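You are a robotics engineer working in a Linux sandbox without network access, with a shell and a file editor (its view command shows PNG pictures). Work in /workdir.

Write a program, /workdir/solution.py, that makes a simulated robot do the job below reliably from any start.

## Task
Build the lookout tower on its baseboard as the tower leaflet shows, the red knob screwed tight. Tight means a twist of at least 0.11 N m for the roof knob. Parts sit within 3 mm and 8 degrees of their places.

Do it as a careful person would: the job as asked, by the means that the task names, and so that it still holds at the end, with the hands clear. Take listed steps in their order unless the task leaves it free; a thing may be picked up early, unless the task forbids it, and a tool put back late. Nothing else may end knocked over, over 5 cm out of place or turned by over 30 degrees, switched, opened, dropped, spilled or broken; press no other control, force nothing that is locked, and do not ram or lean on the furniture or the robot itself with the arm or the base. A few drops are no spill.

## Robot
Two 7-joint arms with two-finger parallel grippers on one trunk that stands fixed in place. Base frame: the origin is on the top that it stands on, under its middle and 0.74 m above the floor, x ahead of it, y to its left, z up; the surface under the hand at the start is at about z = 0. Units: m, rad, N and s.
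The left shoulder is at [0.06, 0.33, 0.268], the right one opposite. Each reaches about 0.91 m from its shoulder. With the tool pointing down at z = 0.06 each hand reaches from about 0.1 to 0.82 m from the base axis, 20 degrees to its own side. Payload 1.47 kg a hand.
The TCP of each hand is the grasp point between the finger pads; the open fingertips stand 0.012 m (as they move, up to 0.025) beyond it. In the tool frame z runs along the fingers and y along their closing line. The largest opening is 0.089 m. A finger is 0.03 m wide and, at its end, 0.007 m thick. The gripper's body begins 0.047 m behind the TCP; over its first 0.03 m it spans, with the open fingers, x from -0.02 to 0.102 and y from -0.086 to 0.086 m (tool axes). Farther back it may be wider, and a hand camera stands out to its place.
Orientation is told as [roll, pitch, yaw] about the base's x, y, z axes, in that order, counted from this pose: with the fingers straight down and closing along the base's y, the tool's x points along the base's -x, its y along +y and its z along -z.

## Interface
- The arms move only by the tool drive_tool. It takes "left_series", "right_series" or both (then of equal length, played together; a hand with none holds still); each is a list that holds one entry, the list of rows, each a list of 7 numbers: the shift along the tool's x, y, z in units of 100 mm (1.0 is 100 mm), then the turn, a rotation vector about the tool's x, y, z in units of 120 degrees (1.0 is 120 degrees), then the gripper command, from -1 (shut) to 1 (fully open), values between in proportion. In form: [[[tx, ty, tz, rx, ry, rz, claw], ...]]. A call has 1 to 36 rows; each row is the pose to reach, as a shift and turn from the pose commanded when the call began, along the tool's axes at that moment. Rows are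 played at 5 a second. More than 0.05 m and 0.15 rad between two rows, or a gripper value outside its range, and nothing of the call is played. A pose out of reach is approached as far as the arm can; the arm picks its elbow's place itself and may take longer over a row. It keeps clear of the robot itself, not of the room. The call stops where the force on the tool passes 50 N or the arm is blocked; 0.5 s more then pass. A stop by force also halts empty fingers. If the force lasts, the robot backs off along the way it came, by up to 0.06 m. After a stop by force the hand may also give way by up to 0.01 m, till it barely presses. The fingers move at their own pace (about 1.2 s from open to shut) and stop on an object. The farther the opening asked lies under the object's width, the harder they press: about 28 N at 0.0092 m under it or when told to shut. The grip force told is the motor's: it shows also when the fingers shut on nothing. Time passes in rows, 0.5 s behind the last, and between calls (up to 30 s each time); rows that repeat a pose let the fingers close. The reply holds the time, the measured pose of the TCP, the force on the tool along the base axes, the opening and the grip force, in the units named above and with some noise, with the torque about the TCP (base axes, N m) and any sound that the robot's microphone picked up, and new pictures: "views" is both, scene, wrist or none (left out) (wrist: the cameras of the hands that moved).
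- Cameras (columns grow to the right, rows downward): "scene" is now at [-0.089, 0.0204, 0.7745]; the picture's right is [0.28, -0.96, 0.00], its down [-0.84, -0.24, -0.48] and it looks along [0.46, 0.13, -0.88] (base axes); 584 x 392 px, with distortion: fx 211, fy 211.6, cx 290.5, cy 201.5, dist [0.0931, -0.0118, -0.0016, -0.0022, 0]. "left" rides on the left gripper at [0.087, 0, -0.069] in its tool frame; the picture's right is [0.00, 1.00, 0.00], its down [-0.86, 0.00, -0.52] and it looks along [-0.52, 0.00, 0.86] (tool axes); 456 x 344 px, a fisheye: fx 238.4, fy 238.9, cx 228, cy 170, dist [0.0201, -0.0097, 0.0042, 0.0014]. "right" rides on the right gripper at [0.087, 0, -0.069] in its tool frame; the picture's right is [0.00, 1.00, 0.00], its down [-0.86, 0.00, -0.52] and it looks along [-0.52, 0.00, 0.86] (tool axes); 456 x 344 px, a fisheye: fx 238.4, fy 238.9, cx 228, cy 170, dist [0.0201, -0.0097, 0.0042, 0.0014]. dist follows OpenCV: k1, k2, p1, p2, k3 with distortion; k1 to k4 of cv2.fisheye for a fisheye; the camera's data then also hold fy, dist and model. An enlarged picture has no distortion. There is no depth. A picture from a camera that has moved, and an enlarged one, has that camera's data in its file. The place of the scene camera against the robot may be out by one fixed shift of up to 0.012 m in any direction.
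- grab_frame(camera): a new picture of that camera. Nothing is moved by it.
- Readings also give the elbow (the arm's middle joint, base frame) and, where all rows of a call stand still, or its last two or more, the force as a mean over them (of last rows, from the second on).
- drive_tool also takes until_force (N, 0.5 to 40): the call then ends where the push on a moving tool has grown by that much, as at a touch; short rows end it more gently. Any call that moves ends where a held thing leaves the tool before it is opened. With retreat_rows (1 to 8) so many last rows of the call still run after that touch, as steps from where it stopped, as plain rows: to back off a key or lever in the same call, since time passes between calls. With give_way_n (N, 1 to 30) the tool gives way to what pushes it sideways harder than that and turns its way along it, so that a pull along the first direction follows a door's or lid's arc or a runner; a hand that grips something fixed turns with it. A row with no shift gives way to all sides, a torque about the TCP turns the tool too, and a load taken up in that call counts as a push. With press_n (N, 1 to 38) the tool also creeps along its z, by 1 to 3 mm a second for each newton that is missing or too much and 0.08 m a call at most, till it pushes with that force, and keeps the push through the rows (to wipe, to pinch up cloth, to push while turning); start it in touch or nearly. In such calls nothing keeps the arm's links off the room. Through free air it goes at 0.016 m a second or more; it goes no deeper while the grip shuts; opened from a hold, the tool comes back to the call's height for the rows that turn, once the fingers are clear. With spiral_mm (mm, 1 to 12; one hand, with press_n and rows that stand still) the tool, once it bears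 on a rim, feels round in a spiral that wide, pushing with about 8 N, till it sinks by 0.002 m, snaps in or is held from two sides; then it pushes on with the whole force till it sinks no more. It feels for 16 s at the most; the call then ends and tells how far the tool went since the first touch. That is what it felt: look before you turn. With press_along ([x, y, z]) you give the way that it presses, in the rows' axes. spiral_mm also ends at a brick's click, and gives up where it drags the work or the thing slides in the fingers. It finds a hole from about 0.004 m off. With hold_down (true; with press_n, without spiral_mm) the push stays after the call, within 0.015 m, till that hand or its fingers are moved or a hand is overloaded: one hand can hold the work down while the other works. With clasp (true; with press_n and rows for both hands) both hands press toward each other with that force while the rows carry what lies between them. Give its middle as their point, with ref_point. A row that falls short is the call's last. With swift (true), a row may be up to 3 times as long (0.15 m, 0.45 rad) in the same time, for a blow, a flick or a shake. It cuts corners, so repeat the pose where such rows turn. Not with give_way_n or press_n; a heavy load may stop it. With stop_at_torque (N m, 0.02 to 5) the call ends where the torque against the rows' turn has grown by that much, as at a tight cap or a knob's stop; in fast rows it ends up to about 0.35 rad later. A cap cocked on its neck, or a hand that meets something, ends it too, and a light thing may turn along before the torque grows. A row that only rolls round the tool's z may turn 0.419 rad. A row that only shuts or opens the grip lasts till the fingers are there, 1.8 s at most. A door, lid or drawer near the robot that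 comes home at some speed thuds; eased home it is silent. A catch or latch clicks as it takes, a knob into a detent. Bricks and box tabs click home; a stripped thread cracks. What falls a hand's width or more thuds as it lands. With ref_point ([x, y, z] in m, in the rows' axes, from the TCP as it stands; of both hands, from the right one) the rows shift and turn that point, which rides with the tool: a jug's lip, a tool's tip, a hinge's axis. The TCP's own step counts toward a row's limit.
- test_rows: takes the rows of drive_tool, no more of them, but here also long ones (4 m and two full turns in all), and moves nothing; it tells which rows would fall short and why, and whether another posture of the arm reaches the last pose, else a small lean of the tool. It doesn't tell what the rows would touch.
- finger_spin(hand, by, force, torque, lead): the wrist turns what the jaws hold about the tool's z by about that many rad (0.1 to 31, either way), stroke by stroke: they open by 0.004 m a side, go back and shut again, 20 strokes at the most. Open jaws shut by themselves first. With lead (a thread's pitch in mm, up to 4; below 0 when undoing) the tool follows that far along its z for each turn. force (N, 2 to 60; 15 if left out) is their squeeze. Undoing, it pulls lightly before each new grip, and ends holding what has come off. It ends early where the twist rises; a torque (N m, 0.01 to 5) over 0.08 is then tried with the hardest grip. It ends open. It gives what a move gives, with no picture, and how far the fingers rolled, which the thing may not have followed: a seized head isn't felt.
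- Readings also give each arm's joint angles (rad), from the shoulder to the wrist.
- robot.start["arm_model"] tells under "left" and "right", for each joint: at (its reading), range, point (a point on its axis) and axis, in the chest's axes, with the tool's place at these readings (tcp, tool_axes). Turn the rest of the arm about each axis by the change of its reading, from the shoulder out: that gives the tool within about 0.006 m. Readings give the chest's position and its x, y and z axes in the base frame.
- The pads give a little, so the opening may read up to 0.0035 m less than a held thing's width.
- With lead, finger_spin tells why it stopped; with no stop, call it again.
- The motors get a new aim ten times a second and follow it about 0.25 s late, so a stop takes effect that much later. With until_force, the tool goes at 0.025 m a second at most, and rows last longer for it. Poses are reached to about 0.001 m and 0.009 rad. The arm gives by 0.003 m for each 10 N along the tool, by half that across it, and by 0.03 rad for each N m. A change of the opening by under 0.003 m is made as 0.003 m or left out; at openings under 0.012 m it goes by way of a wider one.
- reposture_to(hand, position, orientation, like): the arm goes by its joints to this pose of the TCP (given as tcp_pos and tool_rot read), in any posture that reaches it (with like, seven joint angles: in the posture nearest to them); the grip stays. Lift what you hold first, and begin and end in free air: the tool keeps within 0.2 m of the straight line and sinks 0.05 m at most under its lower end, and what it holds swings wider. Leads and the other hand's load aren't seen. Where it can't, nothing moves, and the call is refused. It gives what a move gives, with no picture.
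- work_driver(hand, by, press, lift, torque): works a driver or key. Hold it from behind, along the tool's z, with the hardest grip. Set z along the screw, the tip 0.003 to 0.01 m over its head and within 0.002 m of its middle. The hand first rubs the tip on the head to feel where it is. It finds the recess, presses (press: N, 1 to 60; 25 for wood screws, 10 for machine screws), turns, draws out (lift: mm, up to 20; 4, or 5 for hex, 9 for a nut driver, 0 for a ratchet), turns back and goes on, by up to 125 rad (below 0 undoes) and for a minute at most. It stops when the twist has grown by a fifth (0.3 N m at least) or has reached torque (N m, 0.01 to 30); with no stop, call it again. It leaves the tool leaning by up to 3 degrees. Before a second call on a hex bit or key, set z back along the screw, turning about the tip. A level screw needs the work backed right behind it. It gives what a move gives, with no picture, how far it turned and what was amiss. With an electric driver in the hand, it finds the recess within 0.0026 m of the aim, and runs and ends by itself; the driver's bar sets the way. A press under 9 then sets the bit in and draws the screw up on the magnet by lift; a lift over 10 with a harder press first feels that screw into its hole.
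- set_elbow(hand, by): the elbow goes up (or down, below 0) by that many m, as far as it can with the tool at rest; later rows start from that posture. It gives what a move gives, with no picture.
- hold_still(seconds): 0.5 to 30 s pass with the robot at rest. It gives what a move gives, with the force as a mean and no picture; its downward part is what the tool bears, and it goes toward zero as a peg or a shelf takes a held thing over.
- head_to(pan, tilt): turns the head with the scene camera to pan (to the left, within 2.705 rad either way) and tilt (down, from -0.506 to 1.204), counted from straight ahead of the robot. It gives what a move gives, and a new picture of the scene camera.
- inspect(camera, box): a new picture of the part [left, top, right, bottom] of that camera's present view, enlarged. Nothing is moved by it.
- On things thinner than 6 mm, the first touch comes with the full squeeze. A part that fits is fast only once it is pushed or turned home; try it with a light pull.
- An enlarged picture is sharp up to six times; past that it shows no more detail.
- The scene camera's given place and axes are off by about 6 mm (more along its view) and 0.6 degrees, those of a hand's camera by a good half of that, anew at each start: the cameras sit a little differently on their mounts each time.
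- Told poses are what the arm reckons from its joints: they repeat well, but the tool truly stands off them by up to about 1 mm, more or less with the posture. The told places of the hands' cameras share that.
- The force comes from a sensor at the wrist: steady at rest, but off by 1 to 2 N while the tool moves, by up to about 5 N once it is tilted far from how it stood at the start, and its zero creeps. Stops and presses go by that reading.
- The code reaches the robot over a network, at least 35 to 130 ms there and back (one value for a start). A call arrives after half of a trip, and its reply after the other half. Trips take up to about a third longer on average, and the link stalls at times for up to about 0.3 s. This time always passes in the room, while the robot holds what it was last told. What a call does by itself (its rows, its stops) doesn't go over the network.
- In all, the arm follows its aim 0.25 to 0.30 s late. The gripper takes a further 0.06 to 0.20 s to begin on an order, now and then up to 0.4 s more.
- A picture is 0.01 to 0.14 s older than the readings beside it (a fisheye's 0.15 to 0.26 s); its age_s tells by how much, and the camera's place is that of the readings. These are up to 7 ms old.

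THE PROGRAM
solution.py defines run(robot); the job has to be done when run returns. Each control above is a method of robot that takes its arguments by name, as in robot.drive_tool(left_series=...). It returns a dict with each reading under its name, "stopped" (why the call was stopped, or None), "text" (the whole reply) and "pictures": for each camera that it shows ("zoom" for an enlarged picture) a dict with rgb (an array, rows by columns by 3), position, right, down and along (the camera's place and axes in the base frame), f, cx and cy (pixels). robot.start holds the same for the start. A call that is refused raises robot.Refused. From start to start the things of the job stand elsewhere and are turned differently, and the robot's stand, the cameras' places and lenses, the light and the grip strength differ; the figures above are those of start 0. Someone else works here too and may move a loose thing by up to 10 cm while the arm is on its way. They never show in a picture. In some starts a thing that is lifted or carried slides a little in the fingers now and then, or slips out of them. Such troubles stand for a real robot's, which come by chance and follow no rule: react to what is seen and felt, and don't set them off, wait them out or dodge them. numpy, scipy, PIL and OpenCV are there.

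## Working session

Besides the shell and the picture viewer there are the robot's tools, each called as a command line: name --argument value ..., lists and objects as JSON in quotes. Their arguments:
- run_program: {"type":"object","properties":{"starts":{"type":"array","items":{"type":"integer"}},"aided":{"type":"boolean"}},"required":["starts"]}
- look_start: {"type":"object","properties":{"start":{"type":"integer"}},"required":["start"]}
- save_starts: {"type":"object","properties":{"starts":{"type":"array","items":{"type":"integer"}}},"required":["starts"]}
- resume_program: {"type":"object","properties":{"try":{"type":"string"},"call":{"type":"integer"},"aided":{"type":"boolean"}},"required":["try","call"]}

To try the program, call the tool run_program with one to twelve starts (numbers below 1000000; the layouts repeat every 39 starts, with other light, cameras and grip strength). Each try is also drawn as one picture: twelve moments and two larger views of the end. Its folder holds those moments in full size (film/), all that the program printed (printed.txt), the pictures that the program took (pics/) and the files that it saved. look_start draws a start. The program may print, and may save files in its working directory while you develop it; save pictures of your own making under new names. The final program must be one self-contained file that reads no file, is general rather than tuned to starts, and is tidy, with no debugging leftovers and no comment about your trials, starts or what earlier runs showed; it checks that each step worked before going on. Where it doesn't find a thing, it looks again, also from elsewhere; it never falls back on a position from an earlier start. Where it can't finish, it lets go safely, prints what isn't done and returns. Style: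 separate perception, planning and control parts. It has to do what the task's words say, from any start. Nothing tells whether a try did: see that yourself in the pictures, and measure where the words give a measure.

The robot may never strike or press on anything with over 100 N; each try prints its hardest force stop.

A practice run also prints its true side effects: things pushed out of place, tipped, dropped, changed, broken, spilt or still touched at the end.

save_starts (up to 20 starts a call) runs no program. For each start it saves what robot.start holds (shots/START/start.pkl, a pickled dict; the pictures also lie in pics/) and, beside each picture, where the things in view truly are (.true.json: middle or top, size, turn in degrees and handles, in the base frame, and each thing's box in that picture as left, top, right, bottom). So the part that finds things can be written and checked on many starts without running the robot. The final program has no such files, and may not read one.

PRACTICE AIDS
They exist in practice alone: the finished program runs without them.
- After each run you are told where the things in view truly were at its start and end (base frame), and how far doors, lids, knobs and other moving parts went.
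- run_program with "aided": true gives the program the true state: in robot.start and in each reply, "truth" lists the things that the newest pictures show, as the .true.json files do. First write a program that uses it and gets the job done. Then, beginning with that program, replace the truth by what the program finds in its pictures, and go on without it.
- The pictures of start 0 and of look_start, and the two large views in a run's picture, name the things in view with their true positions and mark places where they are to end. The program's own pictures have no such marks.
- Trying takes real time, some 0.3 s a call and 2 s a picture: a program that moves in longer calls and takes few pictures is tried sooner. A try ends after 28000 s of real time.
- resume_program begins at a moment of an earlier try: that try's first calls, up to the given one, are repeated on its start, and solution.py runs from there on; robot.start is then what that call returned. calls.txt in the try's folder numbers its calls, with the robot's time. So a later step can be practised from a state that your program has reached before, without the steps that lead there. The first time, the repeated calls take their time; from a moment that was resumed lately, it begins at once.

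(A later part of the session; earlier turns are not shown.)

run_program --starts '[8,20,2,5]'

```text
start 8: the program ran to its end; ended at 1283 s after 535 calls; force stops 2, the hardest at 50 N; side effects: none; picture: runs/013_start8/film.png
truly, at the start (base frame, m): tower baseboard middle [0.279, 0.056, 0.018], turned -61.0 degrees; tower leg middle [0.227, 0.479, 0.067], turned -102.0 degrees; tower leg middle [0.213, 0.419, 0.067], turned -102.0 degrees; tower leg middle [0.2, 0.358, 0.067], turned -102.0 degrees; tower leg middle [0.187, 0.297, 0.067], turned -102.0 degrees; brace frame middle [0.354, 0.407, 0.022], turned -102.0 degrees; tower platform middle [0.211, -0.15, 0.061], turned 74.0 degrees; lookout room middle [0.394, -0.281, 0.031], turned -47.0 degrees; tower roof middle [0.433, -0.177, 0.027], turned 179.0 degrees; toy ladder middle [0.427, 0.382, 0.077], turned 93.0 degrees; roof knob middle [0.288, -0.398, 0.021], turned 31.0 degrees; tower leaflet middle [0.604, -0.175, 0.133], turned -90.0 degrees; lookout board middle [0.335, -0.279, 0.005], turned -96.0 degrees; steamer leaflet middle [0.604, 0.285, 0.133], turned -90.0 degrees; trestle board middle [0.295, 0.369, 0.009], turned -102.0 degrees
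truly, at the end (base frame, m): tower baseboard middle [0.274, 0.061, 0.018], turned -58.0 degrees; tower leg middle [0.237, 0.08, 0.079], turned 62.0 degrees; tower leg middle [0.274, 0.019, 0.079], turned -51.0 degrees; tower leg middle [0.336, 0.057, 0.079], turned -48.0 degrees; tower leg middle [0.298, 0.118, 0.079], turned -33.0 degrees; brace frame middle [0.287, 0.069, 0.074], turned -59.0 degrees; tower platform middle [0.286, 0.069, 0.178], turned -59.0 degrees; lookout room middle [0.286, 0.069, 0.16], turned -149.0 degrees; tower roof middle [0.287, 0.069, 0.2], turned 32.0 degrees; toy ladder middle [0.427, 0.382, 0.077], turned 93.0 degrees; roof knob middle [0.309, -0.467, 0.012], turned 83.0 degrees; long notched log middle [0.372, -0.649, 0.145], turned -91.0 degrees; short rough log middle [0.172, -0.65, 0.137], turned -92.0 degrees; long rough log middle [0.218, -0.67, 0.137], turned -91.0 degrees; shortest rough log middle [0.125, -0.64, 0.137], turned -90.0 degrees; long notched log middle [0.407, -0.65, 0.145], turned -91.0 degrees
lookout room: the lookout room slipped out of the fingers
knob: the hand met something
knob: the hand met something
knob: the hand met something
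knob: the hand met something
knob: the hand met something
knob: the hand met something
knob: the hand met something
knob: the hand met something
knob: the hand met something
knob: the hand met something
Giving up: the knob could not be fitted
Not done: knob, ladder
calls 535 pics 128 cpu 290

start 20: the program ran to its end; ended at 2027 s after 1028 calls; force stops 0; side effects: none; picture: runs/013_start20/film.png
truly, at the start (base frame, m): tower baseboard middle [0.259, 0.04, 0.018], turned 56.0 degrees; tower leg middle [0.219, 0.512, 0.067], turned -81.0 degrees; tower leg middle [0.228, 0.45, 0.067], turned -81.0 degrees; tower leg middle [0.238, 0.389, 0.067], turned -81.0 degrees; tower leg middle [0.247, 0.328, 0.067], turned -81.0 degrees; brace frame middle [0.364, 0.491, 0.022], turned -81.0 degrees; tower platform middle [0.199, -0.184, 0.061], turned -160.0 degrees; lookout room middle [0.436, -0.337, 0.031], turned -37.0 degrees; tower roof middle [0.441, -0.139, 0.027], turned 173.0 degrees; toy ladder middle [0.279, 0.375, 0.077], turned 87.0 degrees; roof knob middle [0.343, -0.327, 0.021], turned -116.0 degrees; tower leaflet middle [0.604, -0.125, 0.133], turned -90.0 degrees; lookout board middle [0.327, -0.243, 0.005], turned -93.0 degrees; steamer leaflet middle [0.604, 0.335, 0.133], turned -90.0 degrees; trestle board middle [0.322, 0.434, 0.009], turned -81.0 degrees
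truly, at the end (base frame, m): tower baseboard middle [0.26, 0.043, 0.018], turned 56.0 degrees; tower leg middle [0.257, 0.002, 0.079], turned 95.0 degrees; tower leg middle [0.297, 0.062, 0.079], turned 39.0 degrees; tower leg middle [0.197, 0.041, 0.079], turned 107.0 degrees; tower leg middle [0.237, 0.101, 0.079], turned -81.0 degrees; brace frame middle [0.247, 0.052, 0.074], turned 146.0 degrees; tower platform middle [0.247, 0.052, 0.178], turned 147.0 degrees; lookout room middle [0.248, 0.052, 0.16], turned 57.0 degrees; tower roof middle [0.248, 0.052, 0.2], turned 147.0 degrees; toy ladder middle [0.303, 0.014, 0.089], turned 56.0 degrees; roof knob middle [0.247, 0.052, 0.234], turned 123.0 degrees; long rough log middle [0.218, -0.62, 0.137], turned -91.0 degrees; long notched log middle [0.372, -0.599, 0.145], turned -90.0 degrees; short rough log middle [0.172, -0.6, 0.137], turned -91.0 degrees; longest rough log middle [0.305, -0.65, 0.137], turned -89.0 degrees; shortest rough log middle [0.125, -0.59, 0.137], turned -90.0 degrees
truly, parts that move: mitre lock knob turns from 0 (shut) to 120 (open) degrees: -0 at the start, -0 to -0 on the way, -0 at the end; mitre gauge head turns from 0 (shut) to 60 (open) degrees: -0 at the start, -0 to -0 on the way, -0 at the end
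roof: the roof slipped out of the fingers
ladder: the baseboard is not to be seen
ladder: the baseboard is not to be seen
ladder: the baseboard is not to be seen
ladder: the baseboard is not to be seen
ladder: the baseboard is not to be seen
ladder: the baseboard is not to be seen
ladder: the baseboard is not to be seen
ladder: no free way for the arm
leg 3: no free way for the arm
leg 2: no free way for the arm
leg 2: no free way for the arm
leg 2: no free way for the arm
leg 2: no free way for the arm
leg 1: no free way for the arm
leg 1: no free way for the arm
leg 1: no free way for the arm
leg 1: no free way for the arm
leg 1: no free way for the arm
leg 1: no free way for the arm
leg 1: no free way for the arm
leg 1: no free way for the arm
leg 1: no free way for the arm
Giving up: the leg 1 could not be fitted
While clearing the hands: no free way for the arm
Not done: leg 1, leg 2, leg 3, leg 4, brace frame, platform, lookout room, roof, knob, ladder
calls 1028 pics 293 cpu 509

start 2: the program ran to its end; ended at 416 s after 252 calls; force stops 0; side effects: none; picture: runs/013_start2/film.png
truly, at the start (base frame, m): tower baseboard middle [0.256, -0.04, 0.018], turned -6.0 degrees; tower leg middle [0.203, 0.381, 0.067], turned -82.0 degrees; tower leg middle [0.212, 0.319, 0.067], turned -82.0 degrees; tower leg middle [0.221, 0.258, 0.067], turned -82.0 degrees; tower leg middle [0.23, 0.197, 0.067], turned -82.0 degrees; brace frame middle [0.348, 0.359, 0.022], turned -82.0 degrees; tower platform middle [0.254, -0.323, 0.061], turned -92.0 degrees; lookout room middle [0.222, -0.486, 0.031], turned 179.0 degrees; tower roof middle [0.43, -0.348, 0.027], turned -119.0 degrees; toy ladder middle [0.409, 0.241, 0.077], turned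 26.0 degrees; roof knob middle [0.19, -0.415, 0.021], turned 38.0 degrees; steamer leaflet middle [0.604, 0.185, 0.133], turned -90.0 degrees; tower leaflet middle [0.604, -0.275, 0.133], turned -90.0 degrees; lookout board middle [0.316, -0.38, 0.005], turned -92.0 degrees; long notched log middle [0.442, -0.75, 0.145], turned -90.0 degrees; long notched log middle [0.477, -0.751, 0.145], turned -90.0 degrees
truly, at the end (base frame, m): tower baseboard middle [0.254, -0.038, 0.018], turned -6.0 degrees; tower leg middle [0.224, 0.017, 0.079], turned -80.0 degrees; tower leg middle [0.296, 0.008, 0.079], turned -12.0 degrees; tower leg middle [0.288, -0.063, 0.079], turned 7.0 degrees; tower leg middle [0.216, -0.055, 0.079], turned -115.0 degrees; brace frame middle [0.348, 0.359, 0.022], turned -82.0 degrees; tower platform middle [0.254, -0.323, 0.061], turned -92.0 degrees; lookout room middle [0.222, -0.486, 0.031], turned 179.0 degrees; tower roof middle [0.43, -0.348, 0.027], turned -119.0 degrees; toy ladder middle [0.409, 0.241, 0.077], turned 26.0 degrees; roof knob middle [0.19, -0.415, 0.021], turned 38.0 degrees; long notched log middle [0.372, -0.749, 0.145], turned -91.0 degrees; short rough log middle [0.172, -0.75, 0.137], turned -92.0 degrees; long rough log middle [0.218, -0.77, 0.137], turned -91.0 degrees; shortest rough log middle [0.125, -0.74, 0.137], turned -90.0 degrees; mitre lock knob middle [0.017, -0.72, 0.187], turned to -0.0 degrees (shut 0.0, open 120.0)
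truly, parts that move: mitre lock knob turns from 0 (shut) to 120 (open) degrees: -0 at the start, -0 to -0 on the way, -0 at the end
brace frame: reposture_to was refused: it found no way there; nothing moved
brace frame: reposture_to was refused: it found no way there; nothing moved
brace frame: reposture_to was refused: it found no way there; nothing moved
brace frame: reposture_to was refused: it found no way there; nothing moved
brace frame: reposture_to was refused: it found no way there; nothing moved
brace frame: reposture_to was refused: it found no way there; nothing moved
brace frame: reposture_to was refused: it found no way there; nothing moved
brace frame: reposture_to was refused: it found no way there; nothing moved
brace frame: reposture_to was refused: it found no way there; nothing moved
brace frame: reposture_to was refused: it found no way there; nothing moved
Giving up: the brace frame could not be fitted
Not done: brace frame, platform, lookout room, roof, knob, ladder
calls 252 pics 63 cpu 53

start 5: the program ran to its end; ended at 749 s after 370 calls; force stops 0; side effects: tower knob is still touched; picture: runs/013_start5/film.png
truly, at the start (base frame, m): tower baseboard middle [0.265, -0.077, 0.018], turned 178.0 degrees; tower leg middle [0.213, 0.384, 0.067], turned -82.0 degrees; tower leg middle [0.221, 0.322, 0.067], turned -82.0 degrees; tower leg middle [0.229, 0.261, 0.067], turned -82.0 degrees; tower leg middle [0.237, 0.199, 0.067], turned -82.0 degrees; brace frame middle [0.357, 0.359, 0.022], turned -82.0 degrees; tower platform middle [0.232, -0.261, 0.061], turned 45.0 degrees; lookout room middle [0.207, -0.436, 0.031], turned -73.0 degrees; tower roof middle [0.399, -0.315, 0.027], turned 72.0 degrees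; toy ladder middle [0.417, 0.278, 0.077], turned -150.0 degrees; roof knob middle [0.394, -0.231, 0.021], turned 41.0 degrees; lookout board middle [0.325, -0.319, 0.005], turned -91.0 degrees; tower leaflet middle [0.59, -0.285, 0.133], turned -92.0 degrees; steamer leaflet middle [0.604, 0.185, 0.133], turned -90.0 degrees; trestle board middle [0.314, 0.303, 0.009], turned -82.0 degrees
truly, at the end (base frame, m): tower baseboard middle [0.263, -0.072, 0.018], turned -178.0 degrees; tower leg middle [0.229, -0.125, 0.079], turned -97.0 degrees; tower leg middle [0.301, -0.122, 0.079], turned 105.0 degrees; tower leg middle [0.226, -0.053, 0.079], turned -161.0 degrees; tower leg middle [0.298, -0.05, 0.079], turned -57.0 degrees; brace frame middle [0.263, -0.088, 0.074], turned -178.0 degrees; tower platform middle [0.263, -0.088, 0.178], turned 92.0 degrees; lookout room middle [0.264, -0.088, 0.16], turned -87.0 degrees; tower roof middle [0.264, -0.087, 0.2], turned -178.0 degrees; toy ladder middle [0.417, 0.278, 0.077], turned -150.0 degrees; roof knob middle [0.39, -0.225, 0.121], turned 114.0 degrees; lookout board middle [0.325, -0.319, 0.005], turned -91.0 degrees; tower leaflet middle [0.59, -0.285, 0.133], turned -92.0 degrees
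platform: reposture_to was refused: it found no way there; nothing moved
knob: reposture_to was refused: it found no way there; nothing moved
knob: reposture_to was refused: it found no way there; nothing moved
knob: reposture_to was refused: it found no way there; nothing moved
knob: reposture_to was refused: it found no way there; nothing moved
knob: reposture_to was refused: it found no way there; nothing moved
knob: reposture_to was refused: it found no way there; nothing moved
knob: reposture_to was refused: it found no way there; nothing moved
knob: reposture_to was refused: it found no way there; nothing moved
knob: reposture_to was refused: it found no way there; nothing moved
knob: reposture_to was refused: it found no way there; nothing moved
Giving up: the knob could not be fitted
While clearing the hands: reposture_to was refused: it found no way there; nothing moved
While clearing the hands: reposture_to was refused: it found no way there; nothing moved
Not done: knob, ladder
calls 370 pics 89 cpu 95
```

```bash
cd /workdir/runs/013_start8; grep -E '^#' log.txt | cut -c1-150 | awk 'NR<=112' | grep -vE 'follow|width' ; grep -nE 'force on the tool (passed|was)|50 N|blocked|left the' log.txt | cut -c1-420 | head
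```

```text
#16 calibrated right 0.89 [0.28,0.06,-0.] -60.77
#44 calibrated left 0.9 [0.28,0.06,-0.] -60.63
#56 transfer leg 1 leg at [0.226 0.479 0.066] tilt 0 left 15deg/42/0.1>15deg/42/0.0
#70 load 0.92 0.92 [0.79,0.82,0.31] [-0.06,-1.38,0.01]
#75 load 0.87 0.87 [-0.07,-0.36,-0.17] [-0.02,-0.03,0.01]
#75 tower [0.16,0.26,0.] -0.08113 0.91
#78 load 0.88 0.88 [-0.02,-0.18,-0.12] [-0.02,0.07,0.01]
#78 tower [0.03,-0.05,0.] 0.04231 0.92
#81 short leg 1 11.8 [-0.15,-0.34]
#82 short leg 1 -2.8 [-1.75,4.06]
#82 short leg 1 -2.8 [-1.75,4.06]
#82 short leg 1 -2.8 [-1.75,4.06]
#93 tower [-2.86,2.72,-0.05] 1.334 0.88
#93 seat leg 1 [-0.13,0.1,0.18] 0.1 0.87
#93 transfer leg 2 leg at [0.213 0.419 0.066] tilt 0 left 15deg/42/0.4>15deg/42/0.0
#107 load 0.91 0.91 [0.66,0.1,0.14] [0.09,-0.44,-0.02]
#112 load 0.92 0.92 [0.72,-0.04,0.21] [-0.,-0.96,-0.]
#112 tower [0.14,0.29,0.] -0.08113 0.93
#115 load 0.91 0.91 [-0.01,0.08,-0.12] [-0.02,0.03,0.01]
#115 tower [-0.05,-0.11,0.] -0.05226 0.92
#117 short leg 2 -0.9 [-0.17,-0.22]
#117 short leg 2 -0.9 [-0.17,-0.22]
#121 tower [0.01,0.43,-0.01] 0.2351 0.88
#121 seat leg 2 [-0.1,0.27,-0.58] 0.3 0.88
#121 transfer leg 3 leg at [0.2   0.358 0.066] tilt 0 left 30deg/42/0.2>30deg/42/0.1
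#135 load 0.95 0.95 [0.86,0.35,0.32] [0.11,-1.34,-0.06]
#140 load 0.93 0.93 [0.5,-0.13,-0.08] [0.04,-0.22,-0.02]
#140 tower [0.11,-0.02,0.01] -0.2153 0.88
#143 load 0.94 0.94 [-0.03,0.04,-0.17] [-0.02,-0.1,0.01]
#143 tower [0.03,-0.14,0.01] -3.598e-05 0.89
#146 short leg 3 12.5 [-0.28,0.21]
#147 short leg 3 -2 [-2.78,-2.09]
#147 short leg 3 -2 [-2.78,-2.09]
#147 short leg 3 -2 [-2.78,-2.09]
#158 tower [-2.43,0.36,-0.06] 0.5125 0.87
#158 seat leg 1 [-0.18,-0.08,-0.29] 0.2 0.88
#158 seat leg 2 [-0.11,0.16,-0.19] 0.1 0.86
#158 seat leg 3 [-0.03,0.07,-0.43] 0.2 0.87
#158 transfer leg 4 leg at [0.186 0.297 0.066] tilt 0 left 30deg/42/0.3>30deg/42/0.1
#172 load 0.93 0.93 [0.73,0.07,0.52] [0.05,-1.32,-0.03]
#177 load 0.93 0.93 [-0.15,0.25,0.17] [-0.06,-0.04,0.03]
#177 tower [0.31,0.12,0.01] -0.02674 0.86
#180 load 0.93 0.93 [0.12,-0.36,0.05] [0.01,0.2,-0.01]
#180 tower [-0.02,0.08,0.02] 0.02505 0.85
#183 short leg 4 12.4 [0.84,-0.06]
#184 short leg 4 -2.4 [-2.86,-1.46]
#184 short leg 4 -2.4 [-2.86,-1.46]
#184 short leg 4 -2.4 [-2.86,-1.46]
#195 tower [-0.81,0.4,-0.] 0.4471 0.87
#195 seat leg 1 [-0.,-0.09,0.23] 0.1 0.88
#195 seat leg 2 [0.06,0.28,0.24] 0 0.87
#195 seat leg 3 [0.01,0.16,0.53] 0.2 0.88
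#195 seat leg 4 [-0.01,-0.1,0.] 0.1 0.87
#195 transfer brace frame brace frame at [0.353 0.407 0.023] tilt 0 left 0deg/52/0.1>0deg/52/0.0
#209 load 0.91 0.91 [-0.06,0.03,-0.33] [0.08,-0.03,-0.12]
#214 load 0.89 0.89 [0.17,0.18,4.06] [-0.38,-0.67,-0.04]
#214 tower [0.77,0.22,-0.01] 0.08597 0.85
#217 load 0.9 0.9 [0.03,0.18,0.15] [0.09,0.05,0.]
#217 tower [-0.23,0.19,-0.01] 0.0449 0.83
#219 short brace frame 1.2 [0.63,-0.18]
#219 short brace frame 1.2 [0.63,-0.18]
#223 tower [0.24,-0.14,0.] -0.04419 0.83
#223 seat brace frame [0.13,-0.37,0.7] 0.3 0.91
#223 transfer platform platform at [ 0.211 -0.15   0.061] tilt 0 left 0deg/40/0.3>0deg/40/0.0
#237 load 0.96 0.96 [-0.37,0.15,-1.11] [-0.05,0.06,0.07]
#242 load 0.96 0.96 [0.38,0.02,0.15] [0.04,0.06,0.01]
#242 tower [-0.37,-0.25,-0.] -0.06803 0.85
#245 load 0.96 0.96 [-0.19,-0.04,0.28] [0.06,-0.01,-0.01]
#245 tower [0.22,0.02,-0.] 0.02586 0.85
#247 short platform 0.9 [0.9,-0.56]
#247 short platform 0.9 [0.9,-0.56]
#251 tower [0.08,-0.12,0.02] -0.08747 0.83
#251 seat platform [-0.12,-0.12,0.98] 0.2 0.91
#251 transfer lookout room lookout room at [ 0.394 -0.281  0.031] tilt 0 right 0deg/84/0.0>0deg/84/0.3
#264 TROUBLE lookout room the lookout room slipped out of the fingers
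#275 hunt ['knob']
#287 hunt ['knob']
#308 transfer lookout room lookout room at [ 0.395 -0.28   0.031] tilt 0 right 0deg/84/0.0>0deg/84/0.3
#322 load 0.86 0.86 [-0.35,0.02,-0.54] [0.01,-0.06,0.2]
#327 load 0.87 0.87 [0.82,-0.07,6.26] [0.09,-1.66,0.05]
#327 tower [0.92,-0.61,0.] -0.114 0.77
#330 load 0.89 0.89 [-0.26,0.03,0.87] [0.08,0.03,0.02]
#330 tower [-0.06,0.08,0.] 0.01778 0.88
#332 short lookout room 0.6 [-0.12,-0.21]
#332 short lookout room 0.6 [-0.12,-0.21]
#336 tower [-0.15,0.3,0.02] -0.0752 0.85
#336 seat lookout room [-0.19,0.16,0.54] 0.3 0.93
#336 transfer roof roof at [ 0.434 -0.177  0.027] tilt 0 right 0deg/56/0.0>0deg/56/0.0
371:    .264 t=548.8 drive r n=14 {'until_force': 15} p=[0.3948, -0.2799, 0.1974] r=[-0.002, 0.0, 0.744] F=[-0.1, -0.6, -0.5] T=[0.09, -0.02, -0.02] w=0.0225 heard: thud / stopped in row 12 (right hand): the held thing left the tool; the commanded pose is now the measured one
596:    .447 t=998.5 drive r n=14 {'until_force': 7} p=[0.2965, -0.4659, 0.0953] r=[-0.003, -0.056, -0.101] F=[0.0, -0.3, -0.1] T=[0.04, 0.03, -0.02] w=0.0441 stops so far: 1, the hardest at 50 N / stopped in row 12 (right hand): the force on the tool passed its limit at 50 N (the readings are from after the stop); the commanded pose is now the measured one
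599:    .448 t=999.4 drive r n=1  p=[0.2966, -0.466, 0.0954] r=[-0.002, -0.056, -0.101] F=[0.1, -0.4, -0.4] T=[0.05, 0.01, 0.0] w=0.0441 stops so far: 1, the hardest at 50 N
601:    .449 t=1005.4 drive r n=10 {'until_force': 15} p=[0.2962, -0.4662, 0.2314] r=[-0.002, -0.057, -0.101] F=[0.2, -0.6, -0.3] T=[0.08, 0.03, 0.0] w=0.0441 stops so far: 1, the hardest at 50 N
603:    .450 t=1006.8 repos r n=0  p=[0.3152, -0.4658, 0.2705] r=[0.001, 0.002, 0.349] F=[0.1, -0.4, -0.5] T=[0.06, 0.01, -0.02] w=0.0441 stops so far: 1, the hardest at 50 N
605:    .453 t=1011.3 repos r n=0  p=[0.4086, -0.4088, 0.2308] r=[0.002, -0.101, 2.794] F=[0.1, -0.5, -0.5] T=[0.07, 0.02, -0.02] w=0.0441 stops so far: 1, the hardest at 50 N
607:    .456 t=1014.7 repos r n=0  p=[0.269, -0.3608, 0.2311] r=[0.0, -0.098, -2.092] F=[0.2, -0.5, 0.1] T=[0.07, 0.03, -0.02] w=0.0441 stops so far: 1, the hardest at 50 N
610:    .459 t=1039.1 drive r n=1  p=[0.2689, -0.3608, 0.231] r=[-0.002, -0.098, -2.096] F=[0.3, -0.5, -0.2] T=[0.06, 0.05, -0.02] w=0.0441 stops so far: 1, the hardest at 50 N
612:    .460 t=1044.2 repos r n=0  p=[0.2997, -0.4669, 0.2295] r=[0.0, -0.052, -0.099] F=[0.3, -0.5, -0.6] T=[0.06, 0.03, -0.01] w=0.0441 stops so far: 1, the hardest at 50 N
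614:    .461 t=1045.0 drive r n=1 {'until_force': 7} p=[0.2997, -0.4669, 0.2296] r=[0.0, -0.052, -0.098] F=[0.5, -0.6, -0.4] T=[0.09, 0.06, -0.01] w=0.0441 stops so far: 1, the hardest at 50 N
```

```bash
cd /workdir/runs; for s in 2 5; do grep -B4 -m2 REFUSED 013_start$s/log.txt | cut -c1-200; echo; done; python3 - <<'E'
import re,numpy as np,glob
E=[]
for f in glob.glob('/workdir/runs/013*/log.txt'):
    L=open(f).read().split('\n')
    for a,b in zip(L,L[1:]):
        if b.startswith('        err') and 'stopped' not in a:
            v=[float(x) for x in re.findall(r'-?\d+\.\d*(?:e-?\d+)?',b)]
            if len(v)==6: E.append([' repos' in a]+v)
E=np.array(E)
for k in (0,1): print(k,(E[:,0]==k).sum(),np.median(E[E[:,0]==k,1:],0),np.percentile(abs(E[E[:,0]==k,1:]),[50,90,99],axis=0).round(2))
E
```

```text
    .182 t=363.5 repos l n=0  p=[0.3698, 0.0574, 0.2298] r=[-0.002, -0.454, -2.447] F=[0.2, 0.9, 0.3] T=[-0.11, 0.04, 0.02] w=0.0416 
        err [0.2,0.39,-0.47] [-0.07,0.24,-0.25]
    .185 t=366.4 repos l n=0  p=[0.3238, -0.0978, 0.2666] r=[-0.002, -0.154, 2.444] F=[0.0, 0.6, -0.1] T=[-0.1, 0.0, 0.0] w=0.0416 
        err [0.23,-0.4,0.03] [0.23,0.1,0.01]
  #188 reposture_to REFUSED reposture_to was refused: it found no way there; nothing moved
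--
    .189 t=368.6 repos l n=0  p=[0.324, -0.0973, 0.2664] r=[-0.002, -0.154, 2.445] F=[0.1, 0.7, 0.3] T=[-0.12, 0.0, 0.0] w=0.0416 
        err [0.43,0.1,-0.17] [0.23,0.1,0.07]
    .192 t=371.3 repos l n=0  p=[0.3696, 0.0572, 0.2305] r=[0.003, -0.452, -2.445] F=[0.3, 0.8, 0.2] T=[-0.13, 0.04, 0.03] w=0.0416 
        err [-0.,0.19,0.23] [-0.19,-0.01,-0.01]
  #195 reposture_to REFUSED reposture_to was refused: it found no way there; nothing moved

    .222 t=478.7 drive l n=1  p=[0.2634, -0.1245, 0.2248] r=[-0.007, 0.009, -3.098] F=[0.2, -0.5, -0.1] T=[0.07, 0.05, -0.02] w=0.0389 
        err [0.,0.5,-0.5] [-0.,0.06,0.]
    .223 t=481.8 repos l n=0  p=[0.2443, -0.2011, 0.292] r=[-0.019, -0.031, 1.173] F=[0.0, -0.6, 0.2] T=[0.08, 0.01, -0.01] w=0.0389 
        err [0.3,-0.31,0.52] [-0.07,0.05,0.05]
  #224 reposture_to REFUSED reposture_to was refused: it found no way there; nothing moved
--
#345 width 0.0257 0.026
    .346 t=732.3 drive r n=9 {'until_force': 15} p=[0.3796, -0.2322, 0.1398] r=[0.001, -0.735, 0.614] F=[-0.2, 0.6, -0.2] T=[-0.05, -0.03, -0.07] w=0.0257 
        err [0.06,0.18,-0.03] [-0.02,0.11,-0.05]
#348 load 0.7 0.7 [-0.13,1.29,-0.39] [0.03,0.07,0.02]
  #349 reposture_to REFUSED reposture_to was refused: it found no way there; nothing moved

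0 464 [-0.015  0.     0.     0.     0.     0.   ] [[0.2  0.2  0.2  0.09 0.08 0.07]
 [0.5  0.5  0.51 0.22 0.21 0.22]
 [0.87 0.82 0.88 0.42 0.28 0.37]]
1 511 [ 0.04 -0.01 -0.01 -0.01 -0.01  0.02] [[2.6000e-01 2.7000e-01 2.2000e-01 1.1000e-01 1.1000e-01 1.0000e-01]
 [6.4000e-01 7.1000e-01 5.8000e-01 2.5000e-01 2.5000e-01 2.8000e-01]
 [1.1730e+02 7.6190e+01 9.1560e+01 4.4860e+01 8.6570e+01 1.2011e+02]]
```

```bash
cd /workdir/runs/013_start8; grep -E '^#' log.txt | cut -c1-150 | awk '/#336 transfer/{p=1} p' | head -40; sed -n '/^#78 tower/,/^#82 short/p' log.txt | cut -c1-330;  sed -n '/^#112 load/,/^#117 short/p' log.txt | grep -v err | cut -c1-200; cd ..; for s in 20 2 5; do grep -E '^#' 013_start$s/log.txt | grep -E 'short|TROUBLE|spin|put down' | uniq | cut -c1-70 | head -24 | tr '\n' '|'; echo; done
```

```text
#336 transfer roof roof at [ 0.434 -0.177  0.027] tilt 0 right 0deg/56/0.0>0deg/56/0.0
#341 follow roof [-1.25,0.13,0.02] 0.81
#344 follow roof [-0.04,0.84,0.03] 0.76
#347 width 0.0279 0.028
#350 load 0.79 0.79 [0.31,0.04,-1.37] [-0.01,0.28,0.05]
#355 load 0.89 0.89 [0.16,-0.24,-0.02] [0.07,-0.12,-0.07]
#355 tower [0.1,-0.11,0.] 0.152 0.77
#358 load 0.89 0.89 [-0.03,0.23,0.02] [0.08,-0.04,-0.03]
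#358 tower [-0.04,0.02,0.] -0.05154 0.76
#360 short roof 1.8 [0.08,0.16]
#360 short roof 1.8 [0.08,0.16]
#364 tower [0.01,0.1,0.03] -0.06825 0.74
#364 seat roof [-0.1,0.3,1.35] 0.2 0.79
#373 transfer knob knob at [ 0.31  -0.468  0.014] tilt 82 right 2deg/44/2.0>80deg/54/1.6 REST[ 0.38 -0.28]
#378 follow knob [-0.39,0.26,-0.01] 0.91
#379 TROUBLE knob the hand met something
#390 transfer knob knob at [ 0.309 -0.468  0.013] tilt 83 right 3deg/44/2.0>80deg/54/1.5 REST[ 0.38 -0.28]
#395 follow knob [0.48,0.22,-0.01] 0.93
#396 TROUBLE knob the hand met something
#407 transfer knob knob at [ 0.309 -0.468  0.013] tilt 83 right 3deg/44/2.0>80deg/54/1.6 REST[ 0.38 -0.28]
#412 follow knob [0.43,0.02,-0.01] 0.93
#413 TROUBLE knob the hand met something
#424 transfer knob knob at [ 0.31  -0.468  0.013] tilt 83 right 3deg/44/2.1>80deg/54/1.7 REST[ 0.38 -0.28]
#429 follow knob [0.29,0.33,-0.01] 0.91
#430 TROUBLE knob the hand met something
#441 transfer knob knob at [ 0.31  -0.468  0.013] tilt 83 right 3deg/44/1.9>80deg/54/1.5 REST[ 0.38 -0.28]
#446 follow knob [0.49,0.42,-0.01] 0.92
#447 TROUBLE knob the hand met something
#458 transfer knob knob at [ 0.31  -0.468  0.013] tilt 83 right 3deg/44/2.3>80deg/54/1.5 REST[ 0.38 -0.28]
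#463 follow knob [0.41,0.15,-0.01] 0.92
#464 TROUBLE knob the hand met something
#475 transfer knob knob at [ 0.309 -0.468  0.013] tilt 83 right 3deg/44/2.0>80deg/54/1.6 REST[ 0.38 -0.28]
#480 follow knob [0.54,0.65,-0.] 0.92
#481 TROUBLE knob the hand met something
#492 transfer knob knob at [ 0.31  -0.468  0.013] tilt 83 right 3deg/44/1.9>80deg/54/1.6 REST[ 0.38 -0.28]
#497 follow knob [0.25,0.44,-0.01] 0.91
#498 TROUBLE knob the hand met something
#509 transfer knob knob at [ 0.309 -0.468  0.013] tilt 82 right 2deg/44/1.8>80deg/54/1.6 REST[ 0.38 -0.28]
#514 follow knob [0.48,-0.14,-0.01] 0.93
#515 TROUBLE knob the hand met something
#78 tower [0.03,-0.05,0.] 0.04231 0.92
    .79 t=155.1 drive l n=1 {'until_force': 7} p=[0.242, 0.0778, 0.1272] r=[0.0, -0.234, 0.513] F=[0.7, 0.0, 0.3] T=[-0.01, 0.12, 0.02] w=0.0137 
        err [-0.05,0.06,-0.11] [-0.18,0.08,0.05]
    .80 t=156.9 drive l n=14 {'until_force': 4.5} p=[0.2427, 0.0781, 0.1204] r=[0.0, -0.235, 0.513] F=[0.6, 0.6, 0.7] T=[0.03, 0.02, 0.01] w=0.0137 stopped in row 6 (left hand): the force on the tool changed by as much as was asked; the commanded pose now lies on the row's line, as far along as the tool got
        err [0.65,0.36,20.09] [-0.15,0.03,0.05]
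    .81 t=158.1 drive l n=11 {'until_force': 4.5} p=[0.2419, 0.0774, 0.1201] r=[0.0, -0.234, 0.513] F=[0.3, 0.1, -0.1] T=[0.0, 0.06, 0.01] w=0.0137 stopped in row 3 (left hand): the force on the tool changed by as much as was asked; the commanded pose now lies on the row's line, as far along as the tool got
        err [-0.15,-0.34,19.79] [-0.18,0.08,0.05]
#81 short leg 1 11.8 [-0.15,-0.34]
    .82 t=175.9 drive l n=8 {'press_n': 10, 'press_along': [0.23187035491168678, 6.938893903907228e-18, 0.9727466980222179], 'spiral_mm': 4} p=[0.2403, 0.0818, 0.1055] r=[-0.007, -0.232, 0.485] F=[-1.2, -3.0, 8.8] T=[-0.09, 0.23, 0.02] w=0.0137 the left tool went since the first touch: [-0.0018, 0.0042, -0.0022]
#82 short leg 1 -2.8 [-1.75,4.06]
#112 load 0.92 0.92 [0.72,-0.04,0.21] [-0.,-0.96,-0.]
#112 tower [0.14,0.29,0.] -0.08113 0.93
    .113 t=236.4 drive l n=1 {'until_force': 7} p=[0.2758, 0.0182, 0.1278] r=[0.003, -0.241, -1.822] F=[0.8, 0.0, 0.3] T=[0.02, 0.11, -0.03] w=0.0141 
#115 load 0.91 0.91 [-0.01,0.08,-0.12] [-0.02,0.03,0.01]
#115 tower [-0.05,-0.11,0.] -0.05226 0.92
    .116 t=238.5 drive l n=1 {'until_force': 7} p=[0.2759, 0.0184, 0.1278] r=[0.003, -0.241, -1.822] F=[0.8, 0.0, 0.2] T=[0.01, 0.12, -0.03] w=0.0141 
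    .117 t=241.7 drive l n=14 {'until_force': 4.5} p=[0.2756, 0.0185, 0.1075] r=[0.0, -0.234, -1.822] F=[0.8, -0.2, 0.9] T=[0.04, 0.09, -0.02] w=0.0141 stopped in row 13 (left hand): the force on the 
#117 short leg 2 -0.9 [-0.17,-0.22]
#81 short leg 1 -0.7 [0.08,-0.03]|#110 short leg 2 -0.5 [0.34,0.2]|#139 short leg 3 11.5 [0.96,-0.53]|#140 short leg 3 -3.1 [0.26,3.07]|#176 short leg 4 13.2 [0.35,-0.82]|#177 short leg 4 -1.3 [0.85,1.18]|#205 short brace frame 1.4 [0.58,0.58]|#235 short platform 0.7 [-0.03,0.03]|#263 short lookout room 0.4 [-0.1,0.12]|#279 TROUBLE roof the roof slipped out of the fingers|#325 short roof 1.3 [0.42,-0.38]|#359 put down [0.02,0.18,1.24]|#385 short knob -0.2 [0.02,0.85]|#386 spin False [0.25,0.05,0.26]|#388 spin False [0.25,0.05,0.25]|#390 spin True [0.25,0.05,0.25]|#420 short ladder 0.7 [0.54,-0.41]|#443 TROUBLE ladder the baseboard is not to be seen|#462 TROUBLE ladder the baseboard is not to be seen|#481 TROUBLE ladder the baseboard is not to be seen|#500 TROUBLE ladder the baseboard is not to be seen|#519 TROUBLE ladder the baseboard is not to be seen|#537 TROUBLE ladder the baseboard is not to be seen|#558 TROUBLE ladder the baseboard is not to be seen|
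#81 short leg 1 12.9 [-0.18,-0.46]|#82 short leg 1 -1.7 [-1.58,0.84]|#110 short leg 2 -1.5 [0.38,-0.02]|#140 short leg 3 12.1 [0.54,-0.24]|#141 short leg 3 -2.6 [-1.66,-1.14]|#178 short leg 4 12.6 [0.26,0.1]|#179 short leg 4 -2.1 [-2.14,2.2]|#188 TROUBLE brace frame reposture_to was refused: it found no way the|#195 TROUBLE brace frame reposture_to was refused: it found no way the|#202 TROUBLE brace frame reposture_to was refused: it found no way the|#209 TROUBLE brace frame reposture_to was refused: it found no way the|#216 TROUBLE brace frame reposture_to was refused: it found no way the|#223 TROUBLE brace frame reposture_to was refused: it found no way the|#230 TROUBLE brace frame reposture_to was refused: it found no way the|#237 TROUBLE brace frame reposture_to was refused: it found no way the|#244 TROUBLE brace frame reposture_to was refused: it found no way the|#251 TROUBLE brace frame reposture_to was refused: it found no way the|
#81 short leg 1 13.1 [0.28,-0.6]|#82 short leg 1 -3.2 [2.68,1.]|#119 short leg 2 12.1 [0.82,-0.33]|#120 short leg 2 -2.7 [-2.68,6.77]|#157 short leg 3 13 [0.66,-0.16]|#158 short leg 3 -0.9 [1.46,-0.16]|#188 short leg 4 13.4 [-0.22,-0.56]|#189 short leg 4 -0.9 [3.28,0.74]|#217 short brace frame 1.4 [0.14,-0.2]|#224 TROUBLE platform reposture_to was refused: it found no way there;|#259 short platform 1.1 [0.3,0.73]|#291 short lookout room 64.2 [1.48,0.35]|#292 short lookout room 58 [-0.42,-0.55]|#293 short lookout room -0.2 [1.18,0.35]|#321 short roof 0.9 [0.25,0.65]|#349 TROUBLE knob reposture_to was refused: it found no way there; not|#351 TROUBLE knob reposture_to was refused: it found no way there; not|#353 TROUBLE knob reposture_to was refused: it found no way there; not|#355 TROUBLE knob reposture_to was refused: it found no way there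; not|#357 TROUBLE knob reposture_to was refused: it found no way there; not|#359 TROUBLE knob reposture_to was refused: it found no way there; not|#361 TROUBLE knob reposture_to was refused: it found no way there; not|#363 TROUBLE knob reposture_to was refused: it found no way there; not|#365 TROUBLE knob reposture_to was refused: it found no way there; not|
```

```bash
cd /workdir; ls; ls dev runs; wc -l dev/p*.py; cat build.sh
```

```text
build.sh
dev
pics
runs
shots
solution.py
start0
tools_show.py
dev:
calib.pkl
devlog.py
ex1.py
ex2.py
ex3.py
ex4.py
ex_base.py
grip.py
load.py
m_knob.py
m_survey.py
measure.py
measure2.py
measure3.py
measure4.py
mont.py
mount38.pkl
mount38L.pkl
mount38R.pkl
p00_head.py
p10_shape.py
p15_parts.py
p16_arm.py
p17_world.py
p18_tower.py
p20_view.py
p25_find.py
p27_scan.py
p30_stock.py
p40_pilot.py
p45_grasp.py
p60_hand.py
p70_job.py
t_find.py
t_plan.py
t_seq.py
t_table.py
t_world.py
top.py

runs:
003_start0
004_start0
005_start8
006_start38
007_start38
008_start0
008_start11
009_start1
009_start10
009_start12
009_start13
009_start14
009_start16
009_start17
009_start21
009_start29
009_start30
009_start34
009_start9
010_start38
011_start38
012_start38
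013_start2
013_start20
013_start5
013_start8
   106 dev/p00_head.py
   199 dev/p10_shape.py
   232 dev/p15_parts.py
    88 dev/p16_arm.py
   123 dev/p17_world.py
    51 dev/p18_tower.py
   275 dev/p20_view.py
    33 dev/p25_find.py
   155 dev/p27_scan.py
   147 dev/p30_stock.py
   167 dev/p40_pilot.py
   236 dev/p45_grasp.py
   180 dev/p60_hand.py
   358 dev/p70_job.py
  2350 total
#!/bin/bash
# ./build.sh final | ./build.sh dev [main file]
cd /workdir
if [ "$1" = final ]; then cat dev/p[0-9]*.py > solution.py
else cat dev/p[0-9]*.py dev/devlog.py ${@:2} > solution.py; fi
python3 -c "import ast;ast.parse(open('/workdir/solution.py').read())" && wc -l solution.py
```

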